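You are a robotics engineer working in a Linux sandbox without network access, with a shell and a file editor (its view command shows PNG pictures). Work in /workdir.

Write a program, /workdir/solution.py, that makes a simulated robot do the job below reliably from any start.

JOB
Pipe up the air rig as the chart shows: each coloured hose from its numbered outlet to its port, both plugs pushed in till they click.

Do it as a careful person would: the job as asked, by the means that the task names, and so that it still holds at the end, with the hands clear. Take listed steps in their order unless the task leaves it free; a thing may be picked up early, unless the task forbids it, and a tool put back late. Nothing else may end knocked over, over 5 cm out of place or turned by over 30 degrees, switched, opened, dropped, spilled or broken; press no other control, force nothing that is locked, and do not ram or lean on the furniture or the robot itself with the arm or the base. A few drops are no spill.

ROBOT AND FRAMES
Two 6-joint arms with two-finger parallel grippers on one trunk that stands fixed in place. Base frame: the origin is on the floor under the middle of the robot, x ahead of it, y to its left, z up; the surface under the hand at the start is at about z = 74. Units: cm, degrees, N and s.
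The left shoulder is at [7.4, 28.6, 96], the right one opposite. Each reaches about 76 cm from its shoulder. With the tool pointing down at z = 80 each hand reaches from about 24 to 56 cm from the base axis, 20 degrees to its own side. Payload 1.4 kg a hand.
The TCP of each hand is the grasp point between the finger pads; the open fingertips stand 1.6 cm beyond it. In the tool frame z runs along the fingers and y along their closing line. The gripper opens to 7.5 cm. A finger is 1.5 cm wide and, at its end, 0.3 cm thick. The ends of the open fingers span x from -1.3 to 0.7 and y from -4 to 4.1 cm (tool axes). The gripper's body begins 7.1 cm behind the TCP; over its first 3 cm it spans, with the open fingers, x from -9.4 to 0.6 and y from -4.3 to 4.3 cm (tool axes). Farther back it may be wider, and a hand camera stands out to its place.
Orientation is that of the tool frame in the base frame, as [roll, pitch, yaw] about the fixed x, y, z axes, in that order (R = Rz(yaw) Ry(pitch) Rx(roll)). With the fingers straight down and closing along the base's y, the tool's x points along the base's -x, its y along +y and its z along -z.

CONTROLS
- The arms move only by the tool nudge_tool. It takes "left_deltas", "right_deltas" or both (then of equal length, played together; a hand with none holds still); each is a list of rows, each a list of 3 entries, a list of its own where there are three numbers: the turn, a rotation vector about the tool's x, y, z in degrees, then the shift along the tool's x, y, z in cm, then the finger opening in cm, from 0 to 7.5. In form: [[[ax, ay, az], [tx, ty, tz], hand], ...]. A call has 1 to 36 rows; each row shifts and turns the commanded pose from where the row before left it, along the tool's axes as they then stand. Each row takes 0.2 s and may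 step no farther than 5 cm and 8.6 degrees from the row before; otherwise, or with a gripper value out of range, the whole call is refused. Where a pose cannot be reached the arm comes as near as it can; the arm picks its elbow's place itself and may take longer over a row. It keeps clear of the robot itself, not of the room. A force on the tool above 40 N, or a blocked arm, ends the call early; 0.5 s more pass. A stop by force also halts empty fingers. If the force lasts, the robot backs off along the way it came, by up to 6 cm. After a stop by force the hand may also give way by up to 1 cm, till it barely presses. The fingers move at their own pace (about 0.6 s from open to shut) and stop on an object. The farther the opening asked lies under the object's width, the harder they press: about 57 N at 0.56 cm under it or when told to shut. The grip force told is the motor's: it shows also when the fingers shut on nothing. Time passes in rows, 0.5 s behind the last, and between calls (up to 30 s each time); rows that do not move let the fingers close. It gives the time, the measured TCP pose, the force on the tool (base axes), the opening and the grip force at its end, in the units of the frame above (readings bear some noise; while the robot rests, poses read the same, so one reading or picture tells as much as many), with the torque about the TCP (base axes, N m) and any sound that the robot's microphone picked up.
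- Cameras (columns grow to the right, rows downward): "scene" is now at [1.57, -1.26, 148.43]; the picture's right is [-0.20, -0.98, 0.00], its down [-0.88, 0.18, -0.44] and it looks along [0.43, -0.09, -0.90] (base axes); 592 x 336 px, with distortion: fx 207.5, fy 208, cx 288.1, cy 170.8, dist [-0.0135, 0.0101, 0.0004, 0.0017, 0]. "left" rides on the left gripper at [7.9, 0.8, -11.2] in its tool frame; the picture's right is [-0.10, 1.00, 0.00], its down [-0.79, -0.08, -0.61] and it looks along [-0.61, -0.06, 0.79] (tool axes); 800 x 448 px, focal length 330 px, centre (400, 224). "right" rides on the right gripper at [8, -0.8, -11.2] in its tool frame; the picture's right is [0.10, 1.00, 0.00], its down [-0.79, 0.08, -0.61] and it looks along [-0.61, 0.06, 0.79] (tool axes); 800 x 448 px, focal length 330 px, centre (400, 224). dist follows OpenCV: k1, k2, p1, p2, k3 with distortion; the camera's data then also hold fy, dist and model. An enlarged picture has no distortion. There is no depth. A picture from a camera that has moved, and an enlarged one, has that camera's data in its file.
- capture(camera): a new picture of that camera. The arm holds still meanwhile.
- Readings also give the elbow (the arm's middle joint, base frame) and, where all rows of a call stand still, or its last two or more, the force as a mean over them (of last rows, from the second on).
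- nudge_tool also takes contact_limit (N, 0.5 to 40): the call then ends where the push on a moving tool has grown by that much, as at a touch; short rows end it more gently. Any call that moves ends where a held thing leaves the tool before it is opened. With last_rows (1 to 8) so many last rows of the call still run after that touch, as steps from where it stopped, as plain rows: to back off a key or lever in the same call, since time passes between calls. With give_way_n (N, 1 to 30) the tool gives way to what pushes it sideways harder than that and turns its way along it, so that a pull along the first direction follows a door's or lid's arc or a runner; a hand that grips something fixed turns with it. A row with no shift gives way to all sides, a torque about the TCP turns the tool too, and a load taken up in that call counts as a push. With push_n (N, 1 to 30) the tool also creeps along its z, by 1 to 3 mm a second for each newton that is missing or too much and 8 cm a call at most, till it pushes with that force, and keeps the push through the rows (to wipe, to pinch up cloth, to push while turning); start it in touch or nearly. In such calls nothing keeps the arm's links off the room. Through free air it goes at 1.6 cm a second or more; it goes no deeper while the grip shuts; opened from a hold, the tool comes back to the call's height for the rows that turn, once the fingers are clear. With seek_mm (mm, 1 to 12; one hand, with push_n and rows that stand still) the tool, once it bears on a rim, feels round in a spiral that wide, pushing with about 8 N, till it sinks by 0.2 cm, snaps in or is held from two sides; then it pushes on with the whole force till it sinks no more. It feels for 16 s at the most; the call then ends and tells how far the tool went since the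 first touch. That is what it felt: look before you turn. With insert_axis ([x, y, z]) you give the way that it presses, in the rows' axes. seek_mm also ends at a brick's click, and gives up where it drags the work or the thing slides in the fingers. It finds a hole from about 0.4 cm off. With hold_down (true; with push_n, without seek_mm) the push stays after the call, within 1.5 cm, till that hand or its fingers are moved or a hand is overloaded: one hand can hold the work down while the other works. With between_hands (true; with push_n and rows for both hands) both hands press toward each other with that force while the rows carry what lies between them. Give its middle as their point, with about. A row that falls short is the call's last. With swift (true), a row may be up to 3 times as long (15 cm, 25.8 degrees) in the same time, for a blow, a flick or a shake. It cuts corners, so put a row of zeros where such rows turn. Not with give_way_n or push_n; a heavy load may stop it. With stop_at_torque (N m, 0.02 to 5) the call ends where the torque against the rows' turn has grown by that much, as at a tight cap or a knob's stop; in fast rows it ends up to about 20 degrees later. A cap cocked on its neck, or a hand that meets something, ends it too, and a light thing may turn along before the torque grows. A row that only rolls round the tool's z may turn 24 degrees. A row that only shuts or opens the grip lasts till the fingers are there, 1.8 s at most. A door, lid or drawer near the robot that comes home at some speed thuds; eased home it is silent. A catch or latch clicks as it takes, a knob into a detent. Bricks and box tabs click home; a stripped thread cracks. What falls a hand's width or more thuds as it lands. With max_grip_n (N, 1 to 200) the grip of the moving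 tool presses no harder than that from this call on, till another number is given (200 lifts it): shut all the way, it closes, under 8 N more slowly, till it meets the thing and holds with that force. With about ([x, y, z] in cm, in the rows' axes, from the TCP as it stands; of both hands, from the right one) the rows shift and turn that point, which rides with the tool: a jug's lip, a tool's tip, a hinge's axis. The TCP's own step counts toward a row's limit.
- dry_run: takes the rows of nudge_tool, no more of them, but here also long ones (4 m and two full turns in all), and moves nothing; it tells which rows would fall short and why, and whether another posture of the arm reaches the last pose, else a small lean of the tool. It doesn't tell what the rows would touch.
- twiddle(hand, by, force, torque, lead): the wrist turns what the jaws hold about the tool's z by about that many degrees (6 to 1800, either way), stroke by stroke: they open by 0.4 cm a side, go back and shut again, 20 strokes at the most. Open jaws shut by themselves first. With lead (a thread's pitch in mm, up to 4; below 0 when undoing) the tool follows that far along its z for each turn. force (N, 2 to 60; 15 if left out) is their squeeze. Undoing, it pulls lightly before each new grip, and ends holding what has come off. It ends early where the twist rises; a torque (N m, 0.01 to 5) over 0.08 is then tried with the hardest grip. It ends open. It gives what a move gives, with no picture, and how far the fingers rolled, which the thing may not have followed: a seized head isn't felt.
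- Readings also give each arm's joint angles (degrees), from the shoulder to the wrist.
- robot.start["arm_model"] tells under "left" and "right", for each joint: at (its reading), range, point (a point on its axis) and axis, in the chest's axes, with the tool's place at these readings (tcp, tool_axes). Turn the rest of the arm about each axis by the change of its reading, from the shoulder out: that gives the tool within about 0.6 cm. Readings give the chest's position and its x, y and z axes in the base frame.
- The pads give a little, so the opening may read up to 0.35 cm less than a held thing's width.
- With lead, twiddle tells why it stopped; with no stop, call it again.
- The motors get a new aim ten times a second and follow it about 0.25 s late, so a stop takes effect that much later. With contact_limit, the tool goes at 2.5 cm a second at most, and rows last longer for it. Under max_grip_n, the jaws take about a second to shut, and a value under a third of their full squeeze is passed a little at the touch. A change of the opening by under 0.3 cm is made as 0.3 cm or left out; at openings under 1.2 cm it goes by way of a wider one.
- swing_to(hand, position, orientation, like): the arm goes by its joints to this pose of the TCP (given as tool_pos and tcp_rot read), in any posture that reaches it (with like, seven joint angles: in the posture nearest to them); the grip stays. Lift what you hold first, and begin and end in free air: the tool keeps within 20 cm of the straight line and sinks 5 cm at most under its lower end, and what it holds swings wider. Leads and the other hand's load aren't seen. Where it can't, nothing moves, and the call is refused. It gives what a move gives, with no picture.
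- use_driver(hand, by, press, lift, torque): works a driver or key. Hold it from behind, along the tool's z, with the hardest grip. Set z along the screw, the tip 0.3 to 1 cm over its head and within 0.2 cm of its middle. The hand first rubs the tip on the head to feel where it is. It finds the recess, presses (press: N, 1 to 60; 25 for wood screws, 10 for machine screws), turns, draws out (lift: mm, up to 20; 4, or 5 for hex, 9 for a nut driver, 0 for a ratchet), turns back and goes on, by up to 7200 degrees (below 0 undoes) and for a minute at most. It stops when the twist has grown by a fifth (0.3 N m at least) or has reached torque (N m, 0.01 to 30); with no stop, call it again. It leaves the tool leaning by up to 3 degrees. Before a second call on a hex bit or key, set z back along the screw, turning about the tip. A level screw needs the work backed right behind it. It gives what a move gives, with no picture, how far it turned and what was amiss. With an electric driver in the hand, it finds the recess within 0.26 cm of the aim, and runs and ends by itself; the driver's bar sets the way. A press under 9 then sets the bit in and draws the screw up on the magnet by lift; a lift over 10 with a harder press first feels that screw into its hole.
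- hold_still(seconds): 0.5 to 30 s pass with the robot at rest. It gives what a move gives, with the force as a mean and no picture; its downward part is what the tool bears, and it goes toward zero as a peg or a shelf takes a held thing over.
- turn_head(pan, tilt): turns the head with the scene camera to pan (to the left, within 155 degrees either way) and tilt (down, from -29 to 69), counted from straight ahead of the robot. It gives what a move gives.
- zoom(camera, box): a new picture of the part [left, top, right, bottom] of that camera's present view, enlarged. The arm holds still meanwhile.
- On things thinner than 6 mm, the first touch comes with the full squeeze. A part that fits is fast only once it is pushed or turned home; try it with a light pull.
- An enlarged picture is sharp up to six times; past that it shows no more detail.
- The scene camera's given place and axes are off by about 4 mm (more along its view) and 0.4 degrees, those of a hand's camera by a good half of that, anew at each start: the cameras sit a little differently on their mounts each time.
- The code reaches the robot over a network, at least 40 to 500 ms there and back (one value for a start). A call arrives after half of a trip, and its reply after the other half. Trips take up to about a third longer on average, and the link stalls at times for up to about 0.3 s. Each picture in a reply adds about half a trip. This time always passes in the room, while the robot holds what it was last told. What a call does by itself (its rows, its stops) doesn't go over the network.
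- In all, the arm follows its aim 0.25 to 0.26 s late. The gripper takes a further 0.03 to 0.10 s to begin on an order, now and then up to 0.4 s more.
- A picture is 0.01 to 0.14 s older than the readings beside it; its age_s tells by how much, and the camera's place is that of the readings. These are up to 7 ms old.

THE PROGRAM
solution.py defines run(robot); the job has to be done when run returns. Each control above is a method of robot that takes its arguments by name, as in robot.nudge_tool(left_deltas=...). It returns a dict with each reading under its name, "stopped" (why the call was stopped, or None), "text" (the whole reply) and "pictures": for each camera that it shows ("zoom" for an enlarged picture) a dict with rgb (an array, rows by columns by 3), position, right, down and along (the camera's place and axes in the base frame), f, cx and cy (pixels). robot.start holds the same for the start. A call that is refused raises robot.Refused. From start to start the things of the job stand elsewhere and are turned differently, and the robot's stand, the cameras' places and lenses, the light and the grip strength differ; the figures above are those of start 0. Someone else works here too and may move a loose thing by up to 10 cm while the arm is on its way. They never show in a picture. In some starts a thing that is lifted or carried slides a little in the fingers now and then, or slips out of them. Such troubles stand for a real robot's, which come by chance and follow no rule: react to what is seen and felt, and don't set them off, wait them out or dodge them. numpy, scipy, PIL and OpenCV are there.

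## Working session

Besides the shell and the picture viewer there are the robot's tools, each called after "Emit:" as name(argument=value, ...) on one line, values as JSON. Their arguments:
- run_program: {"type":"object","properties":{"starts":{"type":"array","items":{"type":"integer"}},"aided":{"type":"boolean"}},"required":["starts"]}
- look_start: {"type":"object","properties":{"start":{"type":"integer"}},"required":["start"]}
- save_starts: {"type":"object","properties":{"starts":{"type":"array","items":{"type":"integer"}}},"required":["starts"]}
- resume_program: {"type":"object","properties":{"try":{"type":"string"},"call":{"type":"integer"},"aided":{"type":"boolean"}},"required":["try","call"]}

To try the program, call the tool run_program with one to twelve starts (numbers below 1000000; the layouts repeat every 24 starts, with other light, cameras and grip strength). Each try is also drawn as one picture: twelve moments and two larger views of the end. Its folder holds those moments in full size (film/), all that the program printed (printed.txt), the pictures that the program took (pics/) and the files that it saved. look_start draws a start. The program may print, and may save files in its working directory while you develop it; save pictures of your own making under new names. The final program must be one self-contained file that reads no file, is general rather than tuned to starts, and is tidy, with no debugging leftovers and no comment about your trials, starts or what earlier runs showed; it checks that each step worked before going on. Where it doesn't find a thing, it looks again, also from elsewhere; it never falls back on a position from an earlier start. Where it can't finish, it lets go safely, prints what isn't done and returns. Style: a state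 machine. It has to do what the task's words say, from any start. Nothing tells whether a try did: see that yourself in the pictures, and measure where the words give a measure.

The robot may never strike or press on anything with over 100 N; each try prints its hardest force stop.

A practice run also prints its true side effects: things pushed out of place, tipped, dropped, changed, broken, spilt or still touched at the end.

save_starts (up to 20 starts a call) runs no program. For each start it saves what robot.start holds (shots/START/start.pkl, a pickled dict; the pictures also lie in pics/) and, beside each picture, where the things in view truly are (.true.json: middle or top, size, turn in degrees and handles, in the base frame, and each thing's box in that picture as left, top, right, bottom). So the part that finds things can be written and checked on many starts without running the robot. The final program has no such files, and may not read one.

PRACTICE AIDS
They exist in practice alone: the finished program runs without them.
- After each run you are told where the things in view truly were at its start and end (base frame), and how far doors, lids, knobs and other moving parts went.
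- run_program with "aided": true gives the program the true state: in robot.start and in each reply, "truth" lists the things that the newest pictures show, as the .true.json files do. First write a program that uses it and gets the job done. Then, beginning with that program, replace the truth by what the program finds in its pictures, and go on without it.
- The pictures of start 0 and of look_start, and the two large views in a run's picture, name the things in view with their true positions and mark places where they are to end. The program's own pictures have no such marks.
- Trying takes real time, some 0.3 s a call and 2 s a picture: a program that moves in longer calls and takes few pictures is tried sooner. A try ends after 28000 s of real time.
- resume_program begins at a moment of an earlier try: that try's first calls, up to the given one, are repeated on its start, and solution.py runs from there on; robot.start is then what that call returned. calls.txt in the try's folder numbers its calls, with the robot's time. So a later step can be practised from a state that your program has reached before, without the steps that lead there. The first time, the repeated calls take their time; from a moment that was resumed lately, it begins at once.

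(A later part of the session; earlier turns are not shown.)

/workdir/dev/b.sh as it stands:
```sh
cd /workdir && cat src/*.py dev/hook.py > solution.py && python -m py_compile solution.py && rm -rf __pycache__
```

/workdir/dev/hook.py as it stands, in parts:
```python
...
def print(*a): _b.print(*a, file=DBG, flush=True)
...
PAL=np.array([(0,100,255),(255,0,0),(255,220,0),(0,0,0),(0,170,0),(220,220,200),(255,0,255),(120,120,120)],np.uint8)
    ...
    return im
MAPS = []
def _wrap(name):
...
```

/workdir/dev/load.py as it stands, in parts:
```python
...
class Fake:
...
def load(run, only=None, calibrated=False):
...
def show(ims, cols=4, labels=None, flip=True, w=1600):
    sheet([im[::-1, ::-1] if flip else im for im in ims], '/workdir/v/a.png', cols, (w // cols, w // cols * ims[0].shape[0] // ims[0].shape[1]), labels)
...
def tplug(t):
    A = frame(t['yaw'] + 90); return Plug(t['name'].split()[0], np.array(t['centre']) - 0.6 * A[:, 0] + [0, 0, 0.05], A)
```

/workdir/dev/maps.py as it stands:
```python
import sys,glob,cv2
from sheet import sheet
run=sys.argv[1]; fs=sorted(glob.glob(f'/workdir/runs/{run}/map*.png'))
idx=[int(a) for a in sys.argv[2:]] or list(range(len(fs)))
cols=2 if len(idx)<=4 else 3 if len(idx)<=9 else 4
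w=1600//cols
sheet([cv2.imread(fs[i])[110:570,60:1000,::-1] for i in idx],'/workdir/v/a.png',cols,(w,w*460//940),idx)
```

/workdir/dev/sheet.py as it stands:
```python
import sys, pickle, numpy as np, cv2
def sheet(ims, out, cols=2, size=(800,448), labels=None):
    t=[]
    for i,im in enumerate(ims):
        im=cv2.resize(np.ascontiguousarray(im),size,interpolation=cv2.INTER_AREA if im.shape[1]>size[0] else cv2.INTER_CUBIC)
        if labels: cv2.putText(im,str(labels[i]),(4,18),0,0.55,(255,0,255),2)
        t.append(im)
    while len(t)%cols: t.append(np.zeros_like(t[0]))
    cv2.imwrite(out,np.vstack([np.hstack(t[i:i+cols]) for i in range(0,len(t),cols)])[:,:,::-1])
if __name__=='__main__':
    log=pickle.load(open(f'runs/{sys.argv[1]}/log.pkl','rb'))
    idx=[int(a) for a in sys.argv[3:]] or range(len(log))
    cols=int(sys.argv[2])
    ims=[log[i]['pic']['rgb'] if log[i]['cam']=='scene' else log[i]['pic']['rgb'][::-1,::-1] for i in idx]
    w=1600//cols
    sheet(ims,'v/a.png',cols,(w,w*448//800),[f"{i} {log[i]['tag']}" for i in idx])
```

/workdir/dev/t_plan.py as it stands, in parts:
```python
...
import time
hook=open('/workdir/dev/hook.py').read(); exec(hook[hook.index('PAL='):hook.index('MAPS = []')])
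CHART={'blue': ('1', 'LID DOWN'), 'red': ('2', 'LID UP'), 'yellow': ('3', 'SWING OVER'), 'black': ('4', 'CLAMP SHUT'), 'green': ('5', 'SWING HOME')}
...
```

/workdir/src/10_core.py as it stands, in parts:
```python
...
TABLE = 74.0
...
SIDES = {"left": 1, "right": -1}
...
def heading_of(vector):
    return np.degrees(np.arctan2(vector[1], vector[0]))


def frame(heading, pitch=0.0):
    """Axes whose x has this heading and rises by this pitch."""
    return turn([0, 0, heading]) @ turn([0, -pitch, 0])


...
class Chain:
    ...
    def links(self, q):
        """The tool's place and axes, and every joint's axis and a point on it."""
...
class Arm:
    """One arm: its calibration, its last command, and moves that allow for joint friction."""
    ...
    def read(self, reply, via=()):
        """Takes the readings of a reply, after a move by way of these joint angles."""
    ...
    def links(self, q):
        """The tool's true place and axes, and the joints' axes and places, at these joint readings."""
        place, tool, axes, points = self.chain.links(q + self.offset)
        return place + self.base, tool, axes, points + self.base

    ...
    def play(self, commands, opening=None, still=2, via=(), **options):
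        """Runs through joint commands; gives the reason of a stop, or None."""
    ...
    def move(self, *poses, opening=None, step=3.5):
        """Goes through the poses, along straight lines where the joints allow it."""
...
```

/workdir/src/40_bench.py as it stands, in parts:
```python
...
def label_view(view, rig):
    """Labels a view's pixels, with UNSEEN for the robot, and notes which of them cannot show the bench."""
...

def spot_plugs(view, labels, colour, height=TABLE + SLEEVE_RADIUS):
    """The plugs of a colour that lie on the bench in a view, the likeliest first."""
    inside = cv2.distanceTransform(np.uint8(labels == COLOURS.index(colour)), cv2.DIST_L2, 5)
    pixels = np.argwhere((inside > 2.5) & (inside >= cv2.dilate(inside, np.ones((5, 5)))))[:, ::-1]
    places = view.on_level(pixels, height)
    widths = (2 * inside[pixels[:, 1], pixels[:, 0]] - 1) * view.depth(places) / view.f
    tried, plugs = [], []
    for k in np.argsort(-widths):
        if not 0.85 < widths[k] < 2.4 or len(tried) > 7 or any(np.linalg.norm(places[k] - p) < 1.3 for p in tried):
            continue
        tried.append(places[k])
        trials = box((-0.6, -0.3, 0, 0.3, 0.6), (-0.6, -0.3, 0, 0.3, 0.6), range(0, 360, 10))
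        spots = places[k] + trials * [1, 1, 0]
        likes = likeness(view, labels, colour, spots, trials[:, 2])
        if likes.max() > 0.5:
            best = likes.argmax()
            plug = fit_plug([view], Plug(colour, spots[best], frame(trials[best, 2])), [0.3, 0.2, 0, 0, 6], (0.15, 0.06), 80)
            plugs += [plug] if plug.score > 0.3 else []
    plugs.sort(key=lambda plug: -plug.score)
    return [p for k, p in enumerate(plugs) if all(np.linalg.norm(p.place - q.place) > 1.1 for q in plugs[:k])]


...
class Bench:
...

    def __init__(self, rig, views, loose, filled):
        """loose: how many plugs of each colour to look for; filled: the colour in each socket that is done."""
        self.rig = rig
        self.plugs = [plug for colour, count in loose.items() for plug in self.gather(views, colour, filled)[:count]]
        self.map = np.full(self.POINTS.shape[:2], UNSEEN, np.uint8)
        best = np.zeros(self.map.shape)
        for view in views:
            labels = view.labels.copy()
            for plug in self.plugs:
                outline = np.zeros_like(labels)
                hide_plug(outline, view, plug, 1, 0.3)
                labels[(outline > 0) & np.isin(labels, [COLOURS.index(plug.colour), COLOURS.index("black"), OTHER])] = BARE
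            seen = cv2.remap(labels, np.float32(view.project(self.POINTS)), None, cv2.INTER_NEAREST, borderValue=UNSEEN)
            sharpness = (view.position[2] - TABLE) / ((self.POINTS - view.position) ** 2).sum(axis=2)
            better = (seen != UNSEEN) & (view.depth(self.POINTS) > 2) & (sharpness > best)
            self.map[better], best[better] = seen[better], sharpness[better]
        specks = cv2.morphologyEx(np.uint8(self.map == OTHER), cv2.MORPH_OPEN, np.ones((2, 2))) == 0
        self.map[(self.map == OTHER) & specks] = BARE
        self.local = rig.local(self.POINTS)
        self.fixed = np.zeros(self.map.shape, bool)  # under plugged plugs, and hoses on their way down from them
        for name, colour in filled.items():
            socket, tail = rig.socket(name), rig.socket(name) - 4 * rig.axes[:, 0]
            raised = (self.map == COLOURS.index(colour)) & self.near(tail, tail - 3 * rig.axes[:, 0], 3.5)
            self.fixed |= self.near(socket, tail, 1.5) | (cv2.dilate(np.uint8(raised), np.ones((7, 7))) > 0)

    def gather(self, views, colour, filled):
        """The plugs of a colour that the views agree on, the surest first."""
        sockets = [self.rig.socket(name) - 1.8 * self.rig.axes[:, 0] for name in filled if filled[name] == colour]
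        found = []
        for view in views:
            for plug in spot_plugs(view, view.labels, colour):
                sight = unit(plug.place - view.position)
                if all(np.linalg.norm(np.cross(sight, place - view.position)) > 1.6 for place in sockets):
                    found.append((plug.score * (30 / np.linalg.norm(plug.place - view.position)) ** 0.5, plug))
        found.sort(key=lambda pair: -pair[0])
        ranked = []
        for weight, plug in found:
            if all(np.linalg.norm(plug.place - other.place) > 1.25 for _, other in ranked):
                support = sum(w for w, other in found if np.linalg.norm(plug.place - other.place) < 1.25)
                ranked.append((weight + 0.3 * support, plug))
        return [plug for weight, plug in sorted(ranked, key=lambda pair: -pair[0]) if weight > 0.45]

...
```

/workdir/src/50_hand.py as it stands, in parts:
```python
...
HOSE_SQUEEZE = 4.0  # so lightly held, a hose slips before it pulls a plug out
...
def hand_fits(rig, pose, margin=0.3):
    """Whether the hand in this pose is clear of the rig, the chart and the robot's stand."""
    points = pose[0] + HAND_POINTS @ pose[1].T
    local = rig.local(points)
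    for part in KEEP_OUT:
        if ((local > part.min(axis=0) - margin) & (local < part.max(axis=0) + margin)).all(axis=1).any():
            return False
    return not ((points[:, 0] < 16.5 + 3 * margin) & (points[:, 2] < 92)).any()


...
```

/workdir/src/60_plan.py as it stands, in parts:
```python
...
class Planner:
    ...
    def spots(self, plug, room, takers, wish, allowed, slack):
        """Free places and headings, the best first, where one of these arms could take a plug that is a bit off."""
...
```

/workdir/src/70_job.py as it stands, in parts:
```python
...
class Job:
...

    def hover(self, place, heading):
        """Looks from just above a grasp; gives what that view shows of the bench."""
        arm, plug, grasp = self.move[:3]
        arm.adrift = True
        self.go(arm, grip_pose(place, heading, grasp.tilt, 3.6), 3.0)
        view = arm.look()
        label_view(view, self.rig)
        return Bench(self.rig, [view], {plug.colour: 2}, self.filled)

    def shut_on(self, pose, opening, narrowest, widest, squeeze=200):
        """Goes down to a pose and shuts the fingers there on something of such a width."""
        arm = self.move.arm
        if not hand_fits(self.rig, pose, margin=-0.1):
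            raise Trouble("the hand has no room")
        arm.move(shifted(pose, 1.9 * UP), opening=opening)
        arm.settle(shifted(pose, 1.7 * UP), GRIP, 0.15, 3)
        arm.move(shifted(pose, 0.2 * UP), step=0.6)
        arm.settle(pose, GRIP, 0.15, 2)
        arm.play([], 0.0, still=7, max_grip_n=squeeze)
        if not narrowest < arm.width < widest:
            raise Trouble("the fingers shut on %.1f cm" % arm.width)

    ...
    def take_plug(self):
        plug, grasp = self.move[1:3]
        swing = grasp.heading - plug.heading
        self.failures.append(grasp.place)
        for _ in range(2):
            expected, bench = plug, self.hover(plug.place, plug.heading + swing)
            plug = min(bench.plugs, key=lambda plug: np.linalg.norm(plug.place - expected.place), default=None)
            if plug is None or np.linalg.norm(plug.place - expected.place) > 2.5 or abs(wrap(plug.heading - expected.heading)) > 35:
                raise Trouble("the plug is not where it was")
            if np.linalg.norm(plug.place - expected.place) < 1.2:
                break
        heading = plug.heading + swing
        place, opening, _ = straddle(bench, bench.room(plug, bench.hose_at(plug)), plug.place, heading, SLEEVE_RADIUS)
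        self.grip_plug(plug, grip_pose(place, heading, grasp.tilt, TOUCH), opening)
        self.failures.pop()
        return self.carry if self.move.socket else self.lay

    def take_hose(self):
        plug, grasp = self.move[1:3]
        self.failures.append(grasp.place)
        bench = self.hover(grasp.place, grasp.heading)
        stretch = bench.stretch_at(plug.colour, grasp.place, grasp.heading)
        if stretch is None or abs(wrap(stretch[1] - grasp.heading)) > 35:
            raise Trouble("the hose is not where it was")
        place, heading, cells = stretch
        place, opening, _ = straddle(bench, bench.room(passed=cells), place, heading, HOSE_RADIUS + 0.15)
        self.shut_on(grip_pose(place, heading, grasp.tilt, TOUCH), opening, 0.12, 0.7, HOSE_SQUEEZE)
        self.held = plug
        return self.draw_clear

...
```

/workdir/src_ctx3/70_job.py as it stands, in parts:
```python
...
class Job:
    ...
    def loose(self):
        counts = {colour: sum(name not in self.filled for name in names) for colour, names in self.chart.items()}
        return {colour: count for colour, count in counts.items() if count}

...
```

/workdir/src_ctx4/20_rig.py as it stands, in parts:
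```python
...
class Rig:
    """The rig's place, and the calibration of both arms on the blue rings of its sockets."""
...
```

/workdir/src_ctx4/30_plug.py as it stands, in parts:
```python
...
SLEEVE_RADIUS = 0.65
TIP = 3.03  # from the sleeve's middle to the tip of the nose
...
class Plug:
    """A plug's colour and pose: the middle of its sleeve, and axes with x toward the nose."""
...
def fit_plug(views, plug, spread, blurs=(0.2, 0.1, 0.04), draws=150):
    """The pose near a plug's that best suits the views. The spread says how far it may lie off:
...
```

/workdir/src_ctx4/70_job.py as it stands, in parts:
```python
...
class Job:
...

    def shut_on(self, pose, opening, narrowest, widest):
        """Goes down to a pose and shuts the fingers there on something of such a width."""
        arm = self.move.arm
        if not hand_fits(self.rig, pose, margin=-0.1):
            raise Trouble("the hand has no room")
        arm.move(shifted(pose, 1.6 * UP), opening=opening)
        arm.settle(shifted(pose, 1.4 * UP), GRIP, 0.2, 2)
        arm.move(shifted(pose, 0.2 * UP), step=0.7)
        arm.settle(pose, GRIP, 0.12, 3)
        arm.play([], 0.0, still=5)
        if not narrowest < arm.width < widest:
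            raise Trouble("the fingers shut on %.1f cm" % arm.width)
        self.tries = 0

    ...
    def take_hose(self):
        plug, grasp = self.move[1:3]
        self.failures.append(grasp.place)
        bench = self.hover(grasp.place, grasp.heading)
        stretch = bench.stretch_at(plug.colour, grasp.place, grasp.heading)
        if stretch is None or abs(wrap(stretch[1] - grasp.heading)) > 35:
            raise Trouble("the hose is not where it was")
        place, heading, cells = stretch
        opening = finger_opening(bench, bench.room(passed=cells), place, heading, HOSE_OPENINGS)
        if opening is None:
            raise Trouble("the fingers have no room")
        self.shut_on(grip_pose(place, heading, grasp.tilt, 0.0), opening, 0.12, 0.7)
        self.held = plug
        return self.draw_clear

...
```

```bash
cd /workdir; cat runs/025_start1/dbg.txt
```

```text
every row is in reach
30 0 -10 [BBBBBBB..]   2  4  6  8 10 12 14 16 18
30 0 5 [BBBBBBB..]   2  4  6  8 10 12 14 16 18
30 0 20 [  BBBBB..]         6  8 10 12 14 16 18
30 0 32 [    BBB..]              10 12 14 16 18
30 -50 -10 [BBBB.....]   6  8 10 12 14 16 18 20 22
30 -50 5 [BBBB.....]   6  8 10 12 14 16 18 20 22
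30 -50 20 [   B.....]           12 14 16 18 20 22
30 -50 32 [ BBB.....]      8 10 12 14 16 18 20 22
30 40 -10 [    BB...]              13 15 17 19 21
30 40 5 [ BBBBB...]      7  9 11 13 15 17 19 21
30 40 20 [BBBBBB...]   5  7  9 11 13 15 17 19 21
30 40 32 [   BBB...]           11 13 15 17 19 21
15 180 -10 [x        ]  12                        
15 180 5 [         ]                            
15 180 20 [         ]                            
15 180 32 [         ]                            
15 100 -10 [         ]                            
15 100 5 [         ]                            
15 100 20 [         ]                            
15 100 32 [BB.......]  14 16 18 20 22 24 26 28 30
15 -100 -10 [BB.......]  14 16 18 20 22 24 26 28 30
15 -100 5 [BB.......]  14 16 18 20 22 24 26 28 30
15 -100 20 [BB.......]  14 16 18 20 22 24 26 28 30
15 -100 32 [BB.......]  14 16 18 20 22 24 26 28 30
```

```bash
cd /workdir; sed -i 's/16.5 + 3 \* margin/15.7 + 2 * margin/' src/50_hand.py; sh dev/b.sh
```

```text
(no output)
```

Emit:
run_program(starts=[0,5,8,13], aided=true)

```text
start 0: the program ran to its end; ended at 1120 s after 650 calls; force stops 1, the hardest at 40 N; side effects: none; picture: runs/026_start0/film.png
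truly, at the start (base frame, cm): blue air hose middle [27.2, -10.3, 74.3]; blue hose plug middle [37.5, -4.2, 74.6], turned -77.0 degrees; blue hose plug middle [39.2, -11.2, 74.6], turned -77.0 degrees; red air hose middle [30.0, -24.5, 74.3]; red hose plug middle [41.3, -20.8, 74.6], turned -90.0 degrees; red hose plug middle [41.4, -28.0, 74.6], turned -90.0 degrees; yellow air hose middle [29.3, 15.0, 74.3]; yellow hose plug middle [42.3, 19.2, 74.6], turned -87.0 degrees; yellow hose plug middle [42.6, 12.0, 74.6], turned -87.0 degrees; black air hose middle [33.9, 1.0, 74.3]; black hose plug middle [44.9, 2.7, 74.6], turned -89.0 degrees; black hose plug middle [45.0, -4.5, 74.6], turned -89.0 degrees; green air hose middle [42.5, -37.7, 74.3]; green hose plug middle [56.1, -39.2, 74.6], turned -112.0 degrees; green hose plug middle [53.5, -45.9, 74.6], turned -112.0 degrees
truly, at the end (base frame, cm): blue air hose middle [36.7, 6.4, 76.0]; blue hose plug middle [47.4, 3.2, 77.6], turned -91.0 degrees; blue hose plug middle [47.4, 8.8, 77.6], turned -90.0 degrees; red air hose middle [38.1, 6.4, 76.2]; red hose plug middle [47.4, -0.6, 77.6], turned -91.0 degrees; red hose plug middle [47.3, 13.8, 77.6], turned -89.0 degrees; yellow air hose middle [37.1, -14.7, 76.2]; yellow hose plug middle [47.4, -24.8, 77.6], turned -90.0 degrees; yellow hose plug middle [47.4, -4.4, 77.6], turned -89.0 degrees; black air hose middle [37.5, -13.1, 75.8]; black hose plug middle [47.4, -18.2, 77.6], turned -91.0 degrees; black hose plug middle [47.4, -8.2, 77.6], turned -89.0 degrees; green air hose middle [37.4, -19.6, 76.9]; green hose plug middle [47.4, -12.0, 77.6], turned -90.0 degrees; green hose plug middle [47.4, -29.8, 77.6], turned -91.0 degrees
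calls 650 t 1119.5 cpu 34.1 llll+.++.+W..+.++++..+ 10

start 5: the program ran to its end; ended at 1488 s after 717 calls; force stops 0; side effects: none; picture: runs/026_start5/film.png
truly, at the start (base frame, cm): blue air hose middle [26.1, -0.4, 74.3]; blue hose plug middle [35.4, 6.9, 74.6], turned -70.0 degrees; blue hose plug middle [38.0, 0.4, 74.6], turned -68.0 degrees; red air hose middle [31.5, -24.1, 74.3]; red hose plug middle [39.9, -15.6, 74.6], turned -62.0 degrees; red hose plug middle [43.3, -22.0, 74.6], turned -62.0 degrees; yellow air hose middle [35.4, 32.3, 74.3]; yellow hose plug middle [49.0, 32.0, 74.6], turned -106.0 degrees; yellow hose plug middle [47.0, 25.1, 74.6], turned -106.0 degrees; black air hose middle [33.6, 14.1, 74.3]; black hose plug middle [45.5, 12.7, 74.6], turned -114.0 degrees; black hose plug middle [42.6, 6.2, 74.6], turned -115.0 degrees; green air hose middle [55.7, -28.0, 74.3]; green hose plug middle [68.6, -22.6, 74.6], turned -118.0 degrees; green hose plug middle [65.2, -29.0, 74.6], turned -118.0 degrees
truly, at the end (base frame, cm): blue air hose middle [36.2, 12.3, 76.2]; blue hose plug middle [47.4, 13.8, 77.6], turned -90.0 degrees; blue hose plug middle [47.4, 8.2, 77.6], turned -90.0 degrees; red air hose middle [37.9, 11.5, 76.3]; red hose plug middle [47.4, 4.4, 77.6], turned -90.0 degrees; red hose plug middle [47.4, 18.8, 77.6], turned -89.0 degrees; yellow air hose middle [37.2, -9.8, 76.2]; yellow hose plug middle [47.4, -19.8, 77.6], turned -90.0 degrees; yellow hose plug middle [47.4, 0.6, 77.6], turned -89.0 degrees; black air hose middle [37.3, -8.3, 75.8]; black hose plug middle [47.4, -13.2, 77.6], turned -90.0 degrees; black hose plug middle [47.4, -3.2, 77.6], turned -89.0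 degrees; green air hose middle [36.9, -15.4, 76.2]; green hose plug middle [47.4, -24.8, 77.6], turned -91.0 degrees; green hose plug middle [47.4, -7.0, 77.6], turned -90.0 degrees
calls 717 t 1487.3 cpu 37.6 .W.+RlRh+.+.+.++..+l+h+.+ 10

start 8: the program ran to its end; ended at 883 s after 528 calls; force stops 0; side effects: none; picture: runs/026_start8/film.png
truly, at the start (base frame, cm): blue air hose middle [38.9, 3.7, 74.3]; blue hose plug middle [50.6, 6.4, 74.6], turned -94.0 degrees; blue hose plug middle [50.0, -0.8, 74.6], turned -94.0 degrees; red air hose middle [25.9, -4.3, 74.3]; red hose plug middle [35.9, 3.3, 74.7], turned -67.0 degrees; red hose plug middle [37.6, -5.2, 74.6], turned -75.0 degrees; yellow air hose middle [54.4, 32.3, 74.3]; yellow hose plug middle [64.5, 41.4, 74.6], turned -64.0 degrees; yellow hose plug middle [67.7, 34.9, 74.6], turned -64.0 degrees; black air hose middle [39.7, 13.8, 74.3]; black hose plug middle [47.1, 23.1, 74.6], turned -56.0 degrees; black hose plug middle [51.2, 17.2, 74.6], turned -56.0 degrees; green air hose middle [33.4, -27.8, 74.3]; green hose plug middle [47.0, -26.6, 74.6], turned -100.0 degrees; green hose plug middle [45.8, -33.7, 74.6], turned -100.0 degrees
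truly, at the end (base frame, cm): blue air hose middle [38.9, 3.7, 74.3]; blue hose plug middle [50.6, 6.4, 74.6], turned -94.0 degrees; blue hose plug middle [50.0, -0.8, 74.6], turned -94.0 degrees; red air hose middle [25.9, -4.3, 74.3]; red hose plug middle [35.9, 3.3, 74.7], turned -67.0 degrees; red hose plug middle [37.6, -5.2, 74.6], turned -75.0 degrees; yellow air hose middle [54.4, 32.3, 74.3]; black air hose middle [37.4, 23.6, 74.3]; black hose plug middle [44.4, 35.3, 74.6], turned -56.0 degrees; black hose plug middle [50.9, 18.2, 74.6], turned -95.0 degrees; green air hose middle [33.4, -27.8, 74.3]; green hose plug middle [47.0, -26.6, 74.6], turned -100.0 degrees; green hose plug middle [45.8, -33.7, 74.6], turned -100.0 degrees
calls 528 t 883.1 cpu 41.0 lRRRRRRRRRRRRRRR 0

start 13: the program ran to its end; ended at 1026 s after 579 calls; force stops 0; side effects: none; picture: runs/026_start13/film.png
truly, at the start (base frame, cm): blue air hose middle [37.0, 13.6, 74.3]; blue hose plug middle [48.5, 16.9, 74.6], turned -91.0 degrees; blue hose plug middle [48.3, 9.7, 74.6], turned -91.0 degrees; red air hose middle [31.9, -6.0, 74.3]; red hose plug middle [41.1, 1.7, 74.6], turned -67.0 degrees; red hose plug middle [43.8, -4.9, 74.6], turned -67.0 degrees; yellow air hose middle [60.1, 41.4, 74.3]; yellow hose plug middle [72.6, 46.8, 74.6], turned -82.0 degrees; yellow hose plug middle [73.6, 39.7, 74.6], turned -82.0 degrees; black air hose middle [34.1, 29.1, 74.3]; black hose plug middle [46.0, 29.5, 74.6], turned -105.0 degrees; black hose plug middle [44.1, 22.6, 74.6], turned -105.0 degrees; green air hose middle [42.3, -29.3, 74.3]; green hose plug middle [53.7, -21.8, 74.6], turned -72.0 degrees; green hose plug middle [56.0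, -28.6, 74.6], turned -72.0 degrees
truly, at the end (base frame, cm): blue air hose middle [41.9, 26.9, 75.9]; blue hose plug middle [52.4, 23.2, 77.6], turned -90.0 degrees; blue hose plug middle [52.4, 28.8, 77.6], turned -90.0 degrees; red air hose middle [42.9, 26.5, 76.2]; red hose plug middle [52.4, 19.4, 77.6], turned -90.0 degrees; red hose plug middle [52.4, 33.8, 77.6], turned -90.0 degrees; yellow air hose middle [41.5, 6.5, 77.0]; yellow hose plug middle [52.4, -4.8, 77.6], turned -90.0 degrees; yellow hose plug middle [52.4, 15.6, 77.6], turned -90.0 degrees; black air hose middle [42.3, 6.6, 76.1]; black hose plug middle [52.4, 1.8, 77.6], turned -90.0 degrees; black hose plug middle [52.4, 11.8, 77.6], turned -90.0 degrees; green air hose middle [41.4, -1.0, 76.4]; green hose plug middle [52.4, -9.8, 77.6], turned -90.0 degrees; green hose plug middle [52.4, 8.0, 77.6], turned -90.0 degrees
calls 579 t 1025.9 cpu 29.4 ll+.+++.++h.++++ 10
```

```bash
cd /workdir; cp -r src src_ok1; grep -v "^    " runs/026_start8/dbg.txt | cut -c1-140 | sed -n '1,16p'; echo; for s in 0 5 13; do grep -B3 "Trouble\|TEXT\|SHOWN\|withdraw" runs/026_start$s/dbg.txt | cut -c1-150; done; cd dev; python maps.py 026_start8 0 1 3 5
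```

```text
rig [52.55  5.55 -0.04] 2 [array([-0.12,  0.05,  0.05,  0.  ,  0.14, -0.27]), array([-0.04, -0.06,  0.02,  0.15,  0.23, -0.1 ])]
chart 36 {'blue': ('1', 'LID DOWN'), 'red': ('2', 'LID UP'), 'yellow': ('3', 'SWING OVER'), 'black': ('4', 'CLAMP SHUT'), 'green': ('5', 'SW
#0 call 53 t 78 n=10 cpu 0.1 left black [45.55 22.4 ] h33 t30 o3.0  -> (array([43., 35.]), 30)
  settled 0.37 [0.2  0.01 0.32]
#1 call 85 t 132 n=10 cpu 0.1 left black [49.26 17.66] h-10 t39 o3.0  -> (array([40., 27.]), 0)
Trouble: the plug is not where it was
  > recover 89
#2 call 110 t 171 n=10 cpu 0.1 left black [49.29 17.74] h-9 t39 o3.0  -> (array([40., 27.]), 0)
Trouble: the plug is not where it was
  > recover 114
#3 call 135 t 210 n=10 cpu 0.1 left black [45.08 18.07] h-8 t15 o2.5 HOSE -> (array([35.8 , 26.67]), 0)
  settled 0.36 [ 0.2  -0.03  0.3 ]
Trouble: the fingers shut on 1.7 cm
  > recover 145
#4 call 166 t 264 n=10 cpu 0.2 left black [42.92 18.27] h-2 t15 o2.5 HOSE -> (array([33.61, 26.64]), 4)
  settled 0.30 [ 0.06 -0.08  0.28]

    F 12 [0.24 0.26 0.11] [ -1.7 -11.1   0.3]      -> [0.16 0.2  0.3 ]
    F 21 [ 0.86 -0.05  0.43] [ 0.4 -3.2  0.9] STOP     -> [0.78 0.03 0.33]
    F 23 [1.56 0.33 0.44] [-33.   11.8   0.3]      -> [1.04 0.21 0.32]
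  TEXT 389 seat nudge_tool [] stopped in row 11 (left hand): the force on the tool passed its limit at 40 N (the readings are from after the
    F 25 [1.1  0.14 0.36] [-1.9  0.3  0.7] STOP     -> [1.02 0.15 0.29]
  > withdraw 391
    F 21 [1.58 0.33 0.41] [-30.2  10.2   1.2]      -> [1.16 0.21 0.23]
    F 23 [1.67 0.34 0.42] [-29.7   8.6   1.4]      -> [1.18 0.21 0.24]
    F 25 [1.82 0.44 0.47] [-36.6  12.9   0.9]      -> [1.23 0.23 0.26]
  > withdraw 81
--
    -> [ 1.3  -0.26  0.07]
The black plug has clicked into 4
#1 call 111 t 232 n=7 cpu 0.0 right black [43.9 10.5] h21 t39 o3.0  -> CLAMP SHUT
Trouble: the plug is not where it was
--
#2 call 135 t 276 n=7 cpu 0.1 right red [ 41.78 -22.79] h27 t30 o3.0  -> (array([ 39., -35.]), 15)
  settled 0.36 [ 0.25 -0.01  0.26]
#3 call 168 t 345 n=7 cpu 0.0 right black [43.7  10.77] h20 t39 o3.0  -> CLAMP SHUT
Trouble: the plug is not where it was
```

View /workdir/v/a.png

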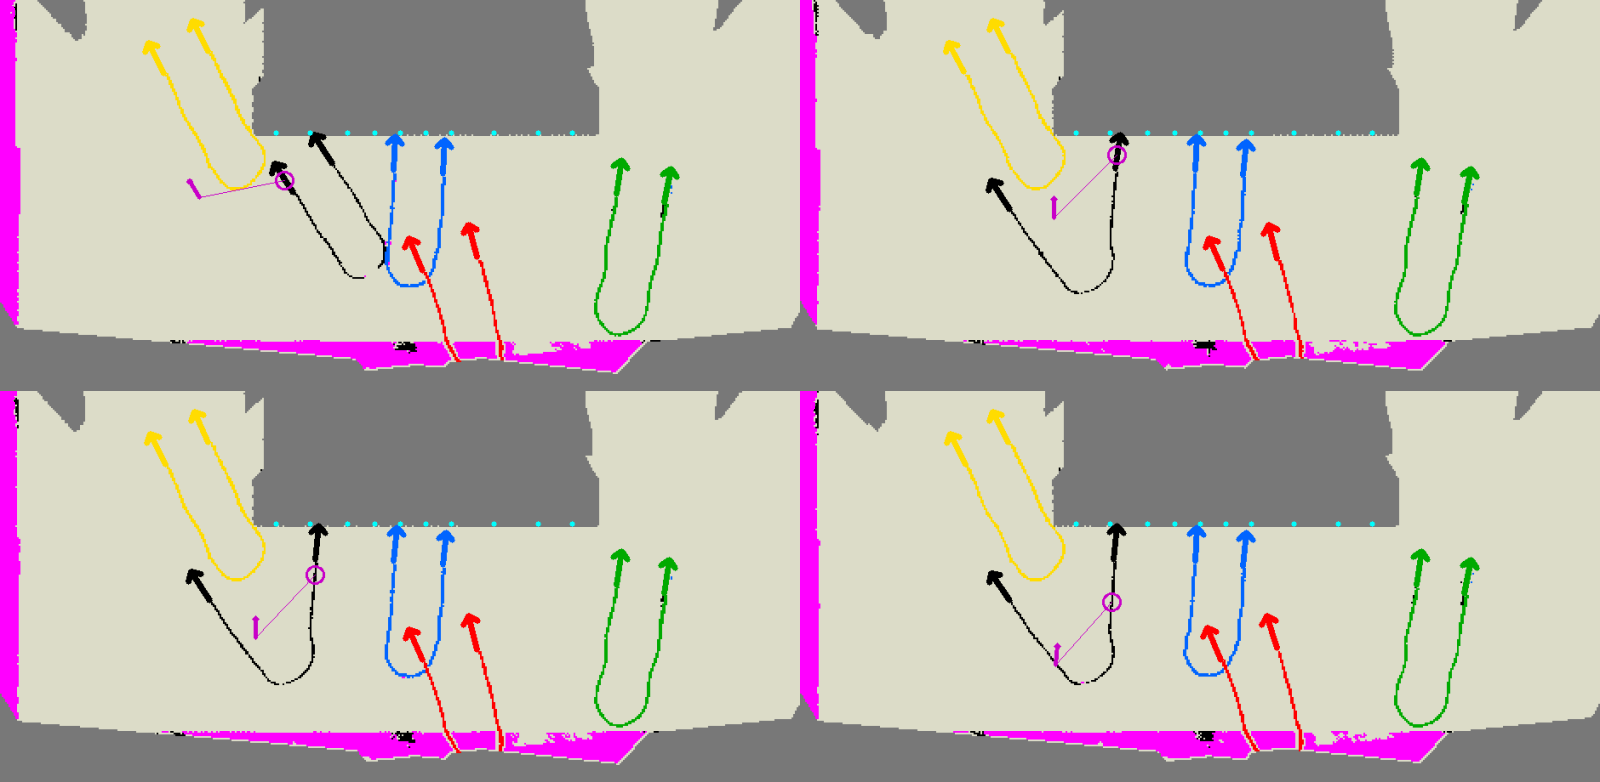

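```bash
cd /workdir; grep Trouble runs/026_start8/dbg.txt | sort | uniq -c; cat > dev/t_hov.py <<'E'
from load import *
hook=open('/workdir/dev/hook.py').read(); exec(hook[hook.index('PAL='):hook.index('MAPS = []')])
ims=[]
for a in sys.argv[1:]:
    run,k,colour=a.split(':')
    arms,views=load(run,lambda i,l:l['tag'].startswith('take') and l['k']==int(k)+1,True)
    arms['left'].other,arms['right'].other=arms['right'],arms['left']
    v=views[-1]; rig=Rig(arms); rig.place=v.log['rig']
    for s,A in arms.items(): A.q=v.log['qs'][s]
    label_view(v,rig); ps=spot_plugs(v,v.labels,colour); print(run,k,[(p.place,round(p.heading),round(p.score,2)) for p in ps])
    im=v.rgb.copy()
    ims+=[im[60:330,200:600],PAL[v.labels][60:330,200:600]]
show(ims,4 if len(ims)>2 else 2)
E
cd dev; OMP_NUM_THREADS=1 python t_hov.py 026_start8:1:black 026_start5:1:black; cd ..; python - <<'E'
import pickle,numpy as np
for r in ('026_start8','026_start5','026_start13'):
    d=pickle.load(open(f'/workdir/runs/{r}/log.pkl','rb')); P=d['plays']
    for i,p in enumerate(P):
        if p['tag']=='take_hose' and p['cmd'] is None: print(r,p['n'],[(q['reply'][q['side']+'_width'],q['reply'][q['side']+'_grip_force']) for q in P[i-1:i+3]])
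E
```

```text
      1 Trouble: the fingers shut on 1.7 cm
      2 Trouble: the fingers shut on 1.9 cm
      1 Trouble: the fingers shut on 2.0 cm
      4 Trouble: the fingers shut on 2.2 cm
      5 Trouble: the fingers shut on 2.3 cm
      2 Trouble: the plug is not where it was
026_start8 1 []
026_start5 1 []
026_start8 145 [(2.56, 0.1), (1.73, 2.1), (2.56, 0.0), (2.56, 0.1)]
026_start8 176 [(2.56, 0.0), (1.94, 2.6), (2.63, 0.0), (2.63, 0.1)]
026_start8 207 [(2.56, 0.1), (2.3, 2.9), (2.59, 0.1), (2.59, 0.0)]
026_start8 238 [(2.52, 0.0), (1.94, 4.2), (2.59, 0.0), (2.59, 0.0)]
026_start8 271 [(2.52, 0.1), (2.3, 4.7), (2.66, 0.1), (2.66, 0.0)]
026_start8 303 [(2.52, 0.0), (2.16, 3.2), (2.63, 0.1), (2.66, 0.1)]
026_start8 334 [(2.48, 0.1), (2.3, 5.1), (2.66, 0.0), (2.66, 0.1)]
026_start8 365 [(2.48, 0.1), (1.98, 5.8), (2.63, 0.1), (2.63, 0.1)]
026_start8 396 [(2.52, 0.7), (2.2, 4.1), (2.56, 0.2), (2.56, 0.0)]
026_start8 427 [(2.48, 0.1), (2.2, 5.6), (2.63, 0.1), (2.63, 0.1)]
026_start8 460 [(2.45, 0.1), (2.27, 6.9), (2.59, 0.0), (2.59, 0.0)]
026_start8 491 [(2.52, 0.3), (2.3, 5.6), (2.56, 0.1), (2.56, 0.0)]
026_start8 522 [(2.45, 0.1), (2.2, 3.9), (2.59, 0.1), (2.59, 0.1)]
026_start5 202 [(2.52, 0.0), (0.45, 6.5), (0.45, 6.0), (0.45, 7.1)]
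026_start5 604 [(2.52, 0.0), (0.54, 3.1), (0.45, 7.3), (0.45, 6.6)]
026_start13 388 [(2.45, 0.2), (0.44, 5.8), (0.44, 5.7), (0.44, 5.9)]
```

View /workdir/v/a.png

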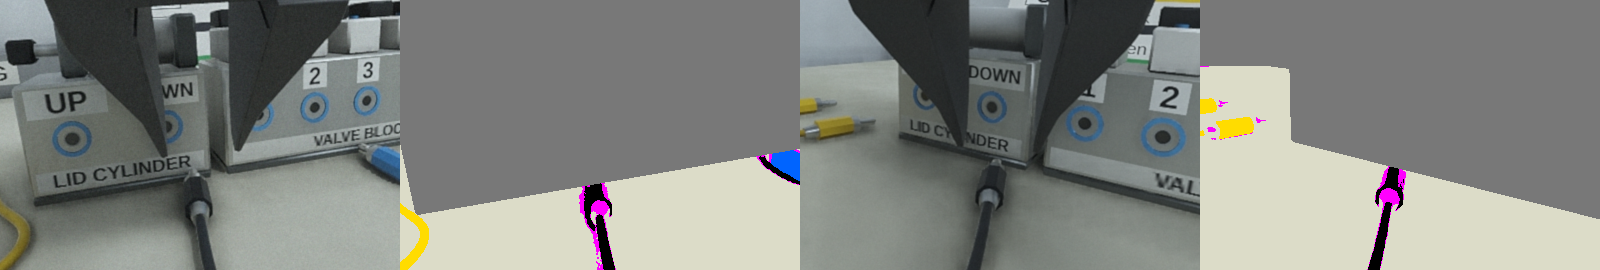

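```bash
cd /workdir; python - <<'E'
def sub(f,a,b):
    s=open(f).read(); assert s.count(a)==1,(f,a,s.count(a)); open(f,'w').write(s.replace(a,b))
f='src/40_bench.py'
sub(f,'''def spot_plugs(view, labels, colour, height=TABLE + SLEEVE_RADIUS):
    """The plugs of a colour that lie on the bench in a view, the likeliest first."""
    inside''','''def spot_plugs(view, colour, hints=()):
    """The plugs of a colour that lie on the bench in a view, the likeliest first; hints are plugs seen before."""
    labels, height = view.labels, TABLE + SLEEVE_RADIUS
    inside''')
sub(f,'    tried, plugs = [], []\n','    tried, plugs = [], [fit_plug([view], hint, [0.6, 0.5, 0, 0, 6]) for hint in hints]\n')
sub(f,'''            plug = fit_plug([view], Plug(colour, spots[best], frame(trials[best, 2])), [0.3, 0.2, 0, 0, 6], (0.15, 0.06), 80)
            plugs += [plug] if plug.score > 0.3 else []
    plugs.sort(key=lambda plug: -plug.score)
''','''            guess = Plug(colour, spots[best], frame(trials[best, 2]))
            plugs.append(fit_plug([view], guess, [0.3, 0.2, 0, 0, 6], (0.15, 0.06), 80))
    plugs = sorted((plug for plug in plugs if plug.score > 0.3), key=lambda plug: -plug.score)
''')
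sub(f,'def __init__(self, rig, views, loose, filled):','def __init__(self, rig, views, loose, filled, hints=()):')
sub(f,'self.plugs = [plug for colour, count in loose.items() for plug in self.gather(views, colour, filled)[:count]]','self.plugs = [plug for colour in loose for plug in self.gather(views, colour, filled, hints)[:loose[colour]]]')
sub(f,'def gather(self, views, colour, filled):','def gather(self, views, colour, filled, hints):')
sub(f,'spot_plugs(view, view.labels, colour)','spot_plugs(view, colour, hints)')
f='src/70_job.py'
sub(f,'def hover(self, place, heading):','def hover(self, place, heading, hints=()):')
sub(f,'grasp.tilt, 3.6), 3.0)','grasp.tilt, 5.5), 3.0)')
sub(f,'{plug.colour: 2}, self.filled)','{plug.colour: 2}, self.filled, hints)')
sub(f,'self.hover(plug.place, plug.heading + swing)','self.hover(plug.place, plug.heading + swing, [plug])')
sub(f,'narrowest, widest, squeeze=200):','narrowest, widest):')
sub(f,'arm.play([], 0.0, still=7, max_grip_n=squeeze)','arm.play([], 0.0, still=5)')
sub(f,'''opening, 0.12, 0.7, HOSE_SQUEEZE)
''','''opening, 0.12, 0.7)
        self.move.arm.play([], max_grip_n=HOSE_SQUEEZE)
''')
sub('dev/t_hov.py','spot_plugs(v,v.labels,colour)','spot_plugs(v,colour,[tplug(t) for t in v.log["truth"] if t["name"].startswith(colour) and "plug" in t["name"] and t["centre"][2]<76])')
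E
cat > dev/t_seat.py <<'E'
from load import *
for run in sys.argv[1:]:
    d=pickle.load(open(f'/workdir/runs/{run}/log.pkl','rb'))
    arms={s:Arm(Fake(d['start']),s) for s in SIDES}
    def st(p):
        A=arms[p['side']]; A.offset,A.base=p['offset'],p['base']; pl,tool=A.links(p['q'])[:2]
        ax=tool@p['held'][1][:,0]
        return '%.2f y%4.1f p%4.1f'%((pl+tool@(p['held'][0]+TIP*p['held'][1][:,0])-p['hole'])[0],heading_of(ax),np.degrees(np.arcsin(ax[2])))
    P=d['plays']
    for i,p in enumerate(P):
        if p.get('force',0)==21:
            j=i; out=[]
            print(run[9:],p['n'],p['side'][0],'y%3.0f'%p['hole'][1],'held',p['held'][0],'|',st(P[i-3]),'|',st(P[i-1]),'|',st(p),p['reply'][p['side']+'_wrist_force'],'SNAP'*p['snap'],[q['force'] for q in P[i+1:i+6] if q.get('force',0)>21 and q['snap']])
E
cd dev; OMP_NUM_THREADS=1 python t_hov.py 026_start8:1:black 026_start5:1:black; python t_seat.py 026_start0 026_start5 026_start13; cat ../runs/026_*/dbg.txt | grep -A1 poke | grep -v "^--" | paste - - | sed 's/F 12.*->//' | cut -c5-100 | head -50
```

```text
026_start8 1 [(array([49.36, 17.84, 74.65]), -9, np.float64(0.5))]
026_start5 1 [(array([44.23, 11.06, 74.65]), 21, np.float64(0.53))]
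0 210 r y  3 held [-0.01  0.05  1.13] | 0.19 y-0.4 p-0.4 | 0.88 y-1.0 p 0.5 | 1.88 y-1.2 p 1.8 [-27.3, -9.6, 0.1] SNAP []
0 256 r y  9 held [-0.44  0.09  1.48] | 0.38 y-0.6 p-0.1 | 1.01 y-1.1 p 0.7 | 2.19 y-1.5 p 1.6 [-28.8, -12.7, -0.1] SNAP []
0 296 r y -1 held [-0.27  0.02  1.3 ] | 0.28 y-0.6 p-0.3 | 0.95 y-0.9 p 0.5 | 1.96 y-1.2 p 1.9 [-26.7, -9.0, 1.0] SNAP []
0 342 l y 14 held [ 0.3  -0.04  1.09] | 0.33 y-0.1 p-0.1 | 0.95 y-0.1 p 1.0 | 2.06 y 0.4 p 2.2 [-30.9, 6.5, -0.6] SNAP []
0 384 l y -8 held [-0.26 -0.09  1.26] | -0.09 y-0.5 p-0.8 | 0.16 y-0.3 p-0.7 | 0.86 y 0.0 p 0.5 [0.4, -3.2, 0.9]  []
0 403 l y -8 held [-0.43 -0.03  1.56] | 0.46 y-0.1 p-0.2 | 1.19 y 0.0 p 0.7 | 2.18 y 0.0 p 1.2 [-25.1, 5.7, 1.3] SNAP []
0 450 r y-18 held [-0.31  0.11  1.45] | 0.27 y-0.5 p 0.1 | 0.91 y-0.9 p 1.3 | 1.72 y-0.5 p 1.7 [-1.1, 1.1, -0.5] SNAP []
0 490 l y -5 held [-0.3  -0.02  1.32] | 0.21 y-0.3 p-0.3 | 0.87 y 0.3 p 0.5 | 1.90 y 0.4 p 1.5 [-28.5, 9.4, 0.6] SNAP []
0 530 r y-25 held [-0.38  0.06  1.35] | 0.26 y-0.2 p-0.1 | 0.80 y-0.6 p 0.7 | 1.49 y-0.6 p 1.3 [-0.2, 0.6, -1.0] SNAP []
0 572 r y-30 held [-0.42  0.05  1.35] | 0.23 y-0.2 p-0.2 | 0.75 y-0.2 p 1.4 | 1.51 y-0.4 p 1.5 [1.0, 0.1, -1.5] SNAP []
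0 624 r y-12 held [-0.41  0.04  1.47] | 0.46 y-0.8 p 0.3 | 1.01 y-1.1 p 1.0 | 1.64 y-0.7 p 1.3 [0.1, 2.1, -0.2] SNAP []
5 76 l y -4 held [-0.28 -0.06  1.43] | 0.47 y-0.6 p-0.2 | 1.03 y-0.3 p 0.5 | 1.58 y-0.3 p 1.0 [-30.2, 10.2, 1.2]  []
5 88 l y -4 held [-0.23 -0.04  1.43] | 0.40 y-0.8 p-0.2 | 1.09 y-0.4 p 0.6 | 2.10 y 0.1 p 1.6 [-29.6, 11.3, 1.0] SNAP []
5 242 r y-14 held [0.25 0.05 0.95] | -0.10 y-0.9 p-0.6 | 0.51 y-1.1 p 0.8 | 1.38 y-1.5 p 1.9 [-31.8, -4.4, 1.4]  [23]
5 292 l y 13 held [-0.26 -0.02  1.42] | 0.43 y-0.5 p-0.0 | 1.03 y-0.4 p 1.1 | 2.10 y-0.4 p 2.2 [-29.3, 5.4, 0.0] SNAP []
5 339 l y  7 held [-0.31 -0.02  1.42] | 0.36 y-0.5 p 0.1 | 1.00 y-0.1 p 0.7 | 2.03 y-0.1 p 1.8 [-30.5, 8.5, 1.6] SNAP []
5 386 r y  4 held [-0.51  0.06  1.6 ] | 0.44 y-1.2 p-0.2 | 1.19 y-1.5 p 0.6 | 2.21 y-1.5 p 1.5 [-27.6, -8.6, 0.9] SNAP []
5 427 l y 18 held [ 0.31 -0.03  0.92] | 0.25 y-0.5 p-0.3 | 0.75 y-0.3 p 0.8 | 1.48 y-0.2 p 1.5 [-0.2, -1.7, -0.1] SNAP []
5 480 l y -0 held [-0.6  -0.04  1.85] | 0.48 y-0.4 p 0.0 | 1.29 y-0.3 p 0.9 | 2.25 y 0.1 p 1.2 [-25.4, 7.9, -0.8] SNAP []
5 553 r y-21 held [-0.14  0.06  1.18] | 0.45 y-0.8 p 0.1 | 0.98 y-1.0 p 0.6 | 1.66 y-1.0 p 1.1 [-0.5, 0.6, -0.4] SNAP []
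5 644 r y-26 held [-0.46  0.02  1.39] | 0.27 y-1.0 p-0.1 | 0.83 y-0.7 p 1.1 | 1.50 y-0.8 p 1.6 [-0.1, -0.3, -0.5] SNAP []
5 692 r y -8 held [-0.3   0.02  1.44] | 0.31 y-1.0 p-0.3 | 0.93 y-1.1 p 0.6 | 2.09 y-1.5 p 2.1 [-27.1, -6.8, 0.6] SNAP []
13 136 l y 23 held [-0.08  0.    1.15] | 0.28 y 0.3 p-0.1 | 0.80 y 0.4 p 0.7 | 1.46 y 0.3 p 1.4 [-0.4, -0.9, -0.5] SNAP []
13 184 l y 29 held [-0.16 -0.02  1.34] | 0.43 y 0.4 p-0.0 | 0.97 y 0.4 p 0.7 | 1.70 y 0.2 p 1.4 [-1.9, 0.0, -0.8] SNAP []
13 225 l y 20 held [-0.03 -0.03  1.13] | 0.28 y 0.4 p-0.1 | 0.85 y 0.5 p 1.0 | 1.48 y 0.3 p 1.2 [-0.4, -0.5, -0.3] SNAP []
13 267 l y 34 held [-0.08  0.    1.15] | 0.27 y-0.1 p-0.1 | 0.77 y-0.2 p 1.0 | 1.45 y-0.0 p 1.3 [-1.1, -1.1, -0.9] SNAP []
13 314 l y 12 held [-0.46 -0.06  1.5 ] | 0.40 y 0.5 p-0.0 | 1.04 y 0.6 p 0.9 | 2.12 y 0.5 p 2.0 [-30.9, 5.0, -0.3] SNAP []
13 354 l y  2 held [-0.21 -0.09  1.23] | 0.36 y 0.4 p-0.2 | 0.97 y 0.7 p 0.6 | 2.01 y 0.8 p 2.2 [-32.0, 9.6, 0.4] SNAP []
13 433 l y 16 held [-0.26 -0.01  1.34] | 0.49 y 0.4 p 0.2 | 1.07 y 0.5 p 0.5 | 2.14 y 0.4 p 2.1 [-32.0, 5.3, 0.8] SNAP []
13 472 l y -5 held [-0.21 -0.03  1.25] | 0.40 y 0.5 p-0.3 | 1.08 y 0.4 p 0.8 | 2.07 y 1.0 p 1.3 [-25.7, 5.5, 0.3] SNAP []
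13 512 r y-10 held [-0.33 -0.01  1.31] | 0.25 y 0.1 p-0.0 | 0.86 y-0.5 p 0.9 | 1.90 y-0.6 p 1.5 [-32.1, -8.1, 1.5] SNAP []
13 551 r y  8 held [-0.61 -0.01  1.45] | 0.40 y-0.3 p-0.0 | 1.11 y-0.4 p 0.6 | 1.27 y 0.0 p 0.4 [5.0, 7.6, 0.9]  [23]
poke 0 [ 0.19 -0.07  0.17] lead [0.2  0.34]	     [ 0.88 -0.19  0.16]
poke 0 [ 0.07 -0.16 -0.04] lead [0.2  0.34]	     [ 0.21 -0.29  0.01]
poke 1 [0.38 0.01 0.14] lead [0.36 0.38]	     [1.01 0.06 0.21]
poke 0 [ 0.28 -0.06  0.19] lead [0.17 0.34]	     [ 0.95 -0.17  0.22]
poke 0 [-0.1   0.14 -0.23] lead [0.   0.05]	     [-0.19  0.17 -0.24]
poke 1 [0.33 0.01 0.11] lead [-0.13  0.29]	     [0.95 0.11 0.05]
poke 0 [-0.09  0.2  -0.07] lead [-0.25  0.19]	     [0.16 0.2  0.3 ]
poke 1 [-0.11  0.09 -0.06] lead [-0.25  0.19]	     [ 0.    0.28 -0.03]
poke 2 [ 0.46 -0.06  0.07] lead [-0.34  0.25]	     [1.19 0.12 0.11]
poke 0 [-0.08 -0.16 -0.03] lead [-0.12  0.18]	     [-0.13 -0.16 -0.07]
poke 1 [0.27 0.05 0.22] lead [0.03 0.2 ]	     [0.91 0.19 0.12]
poke 0 [0.21 0.06 0.19] lead [-0.23  0.32]	     [0.87 0.18 0.19]
poke 0 [ 0.26 -0.03  0.14] lead [-0.24  0.14]	     [ 0.81 -0.06  0.12]
poke 0 [ 0.23 -0.01  0.17] lead [-0.08  0.26]	     [0.75 0.07 0.15]
poke 0 [-0.02 -0.13 -0.07] lead [0.29 0.25]	     [-0.08 -0.15 -0.06]
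poke 1 [0.23 0.04 0.31] lead [0.43 0.31]	     [ 0.26 -0.14  0.26]
poke 2 [0.46 0.   0.04] lead [ 0.39 -0.  ]	     [ 1.02 -0.1   0.09]
poke 0 [0.28 0.05 0.18] lead [-0.08  0.3 ]	     [0.8  0.03 0.17]
poke 0 [-0.05 -0.07 -0.18] lead [-0.13  0.18]	     [-0.14 -0.06 -0.21]
poke 1 [0.43 0.01 0.1 ] lead [-0.07  0.36]	     [0.97 0.   0.05]
poke 0 [ 0.28 -0.02  0.16] lead [-0.1   0.35]	     [0.85 0.07 0.12]
poke 0 [0.27 0.03 0.16] lead [0.17 0.27]	     [ 0.77 -0.05  0.13]
poke 0 [ 0.02  0.09 -0.03] lead [-0.23  0.31]	     [-0.06  0.12 -0.06]
poke 1 [ 0.4  -0.04  0.18] lead [-0.33  0.34]	     [1.04 0.05 0.15]
poke 0 [0.36 0.02 0.14] lead [-0.29  0.35]	     [0.97 0.12 0.18]
poke 0 [0.11 0.3  0.23] lead [0.03 0.33]	     [0.02 0.33 0.13]
poke 1 [ 0.49 -0.04  0.14] lead [-0.27  0.1 ]	     [1.07 0.14 0.13]
poke 0 [0.4  0.06 0.12] lead [-0.24  0.43]	     [1.09 0.25 0.13]
poke 0 [ 0.25 -0.08  0.14] lead [-0.03  0.39]	     [ 0.86 -0.21  0.17]
poke 0 [ 0.4  -0.1   0.07] lead [0.29 0.33]	     [ 1.11 -0.22  0.17]
poke 0 [-0.07  0.16 -0.02] lead [-0.12  0.35]	     [-0.13  0.15 -0.02]
poke 1 [ 0.47 -0.01  0.17] lead [-0.28  0.37]	     [1.03 0.17 0.28]
poke 2 [ 0.4  -0.01  0.13] lead [-0.28  0.37]	     [1.09 0.13 0.14]
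poke 0 [-0.1  -0.11  0.01] lead [-0.03  0.1 ]	     [0.51 0.07 0.11]
poke 0 [-0.02  0.09 -0.15] lead [0.01 0.09]	     [-0.12  0.08 -0.19]
poke 1 [0.43 0.   0.18] lead [-0.08  0.24]	     [1.03 0.1  0.17]
poke 0 [ 0.03  0.02 -0.1 ] lead [-0.11  0.16]	     [-0.04  0.   -0.1 ]
poke 1 [ 0.36 -0.02  0.18] lead [-0.13  0.26]	     [1.   0.16 0.18]
poke 0 [-0.11 -0.07 -0.12] lead [0.18 0.21]	     [-0.16 -0.09 -0.11]
poke 1 [ 0.44 -0.01  0.12] lead [0.24 0.33]	     [ 1.19 -0.16  0.17]
poke 0 [0.25 0.04 0.14] lead [-0.02  0.15]	     [0.75 0.11 0.16]
poke 0 [-0.6  -0.02 -0.39] lead [-0.19  0.24]	     [-0.67 -0.01 -0.44]
poke 1 [0.33 0.05 0.41] lead [-0.17  0.63]	     [0.36 0.2  0.41]
poke 2 [0.47 0.04 0.18] lead [-0.22  0.23]	     [1.29 0.09 0.14]
poke 0 [ 0.45 -0.04  0.11] lead [-0.15  0.17]	     [0.98 0.08 0.09]
poke 0 [0.27 0.01 0.16] lead [-0.08  0.21]	     [0.83 0.08 0.2 ]
poke 0 [-0.08 -0.03 -0.12] lead [0.19 0.22]	     [-0.16 -0.01 -0.17]
poke 1 [ 0.31 -0.02  0.12] lead [0.22 0.34]	     [ 0.93 -0.1   0.14]
```

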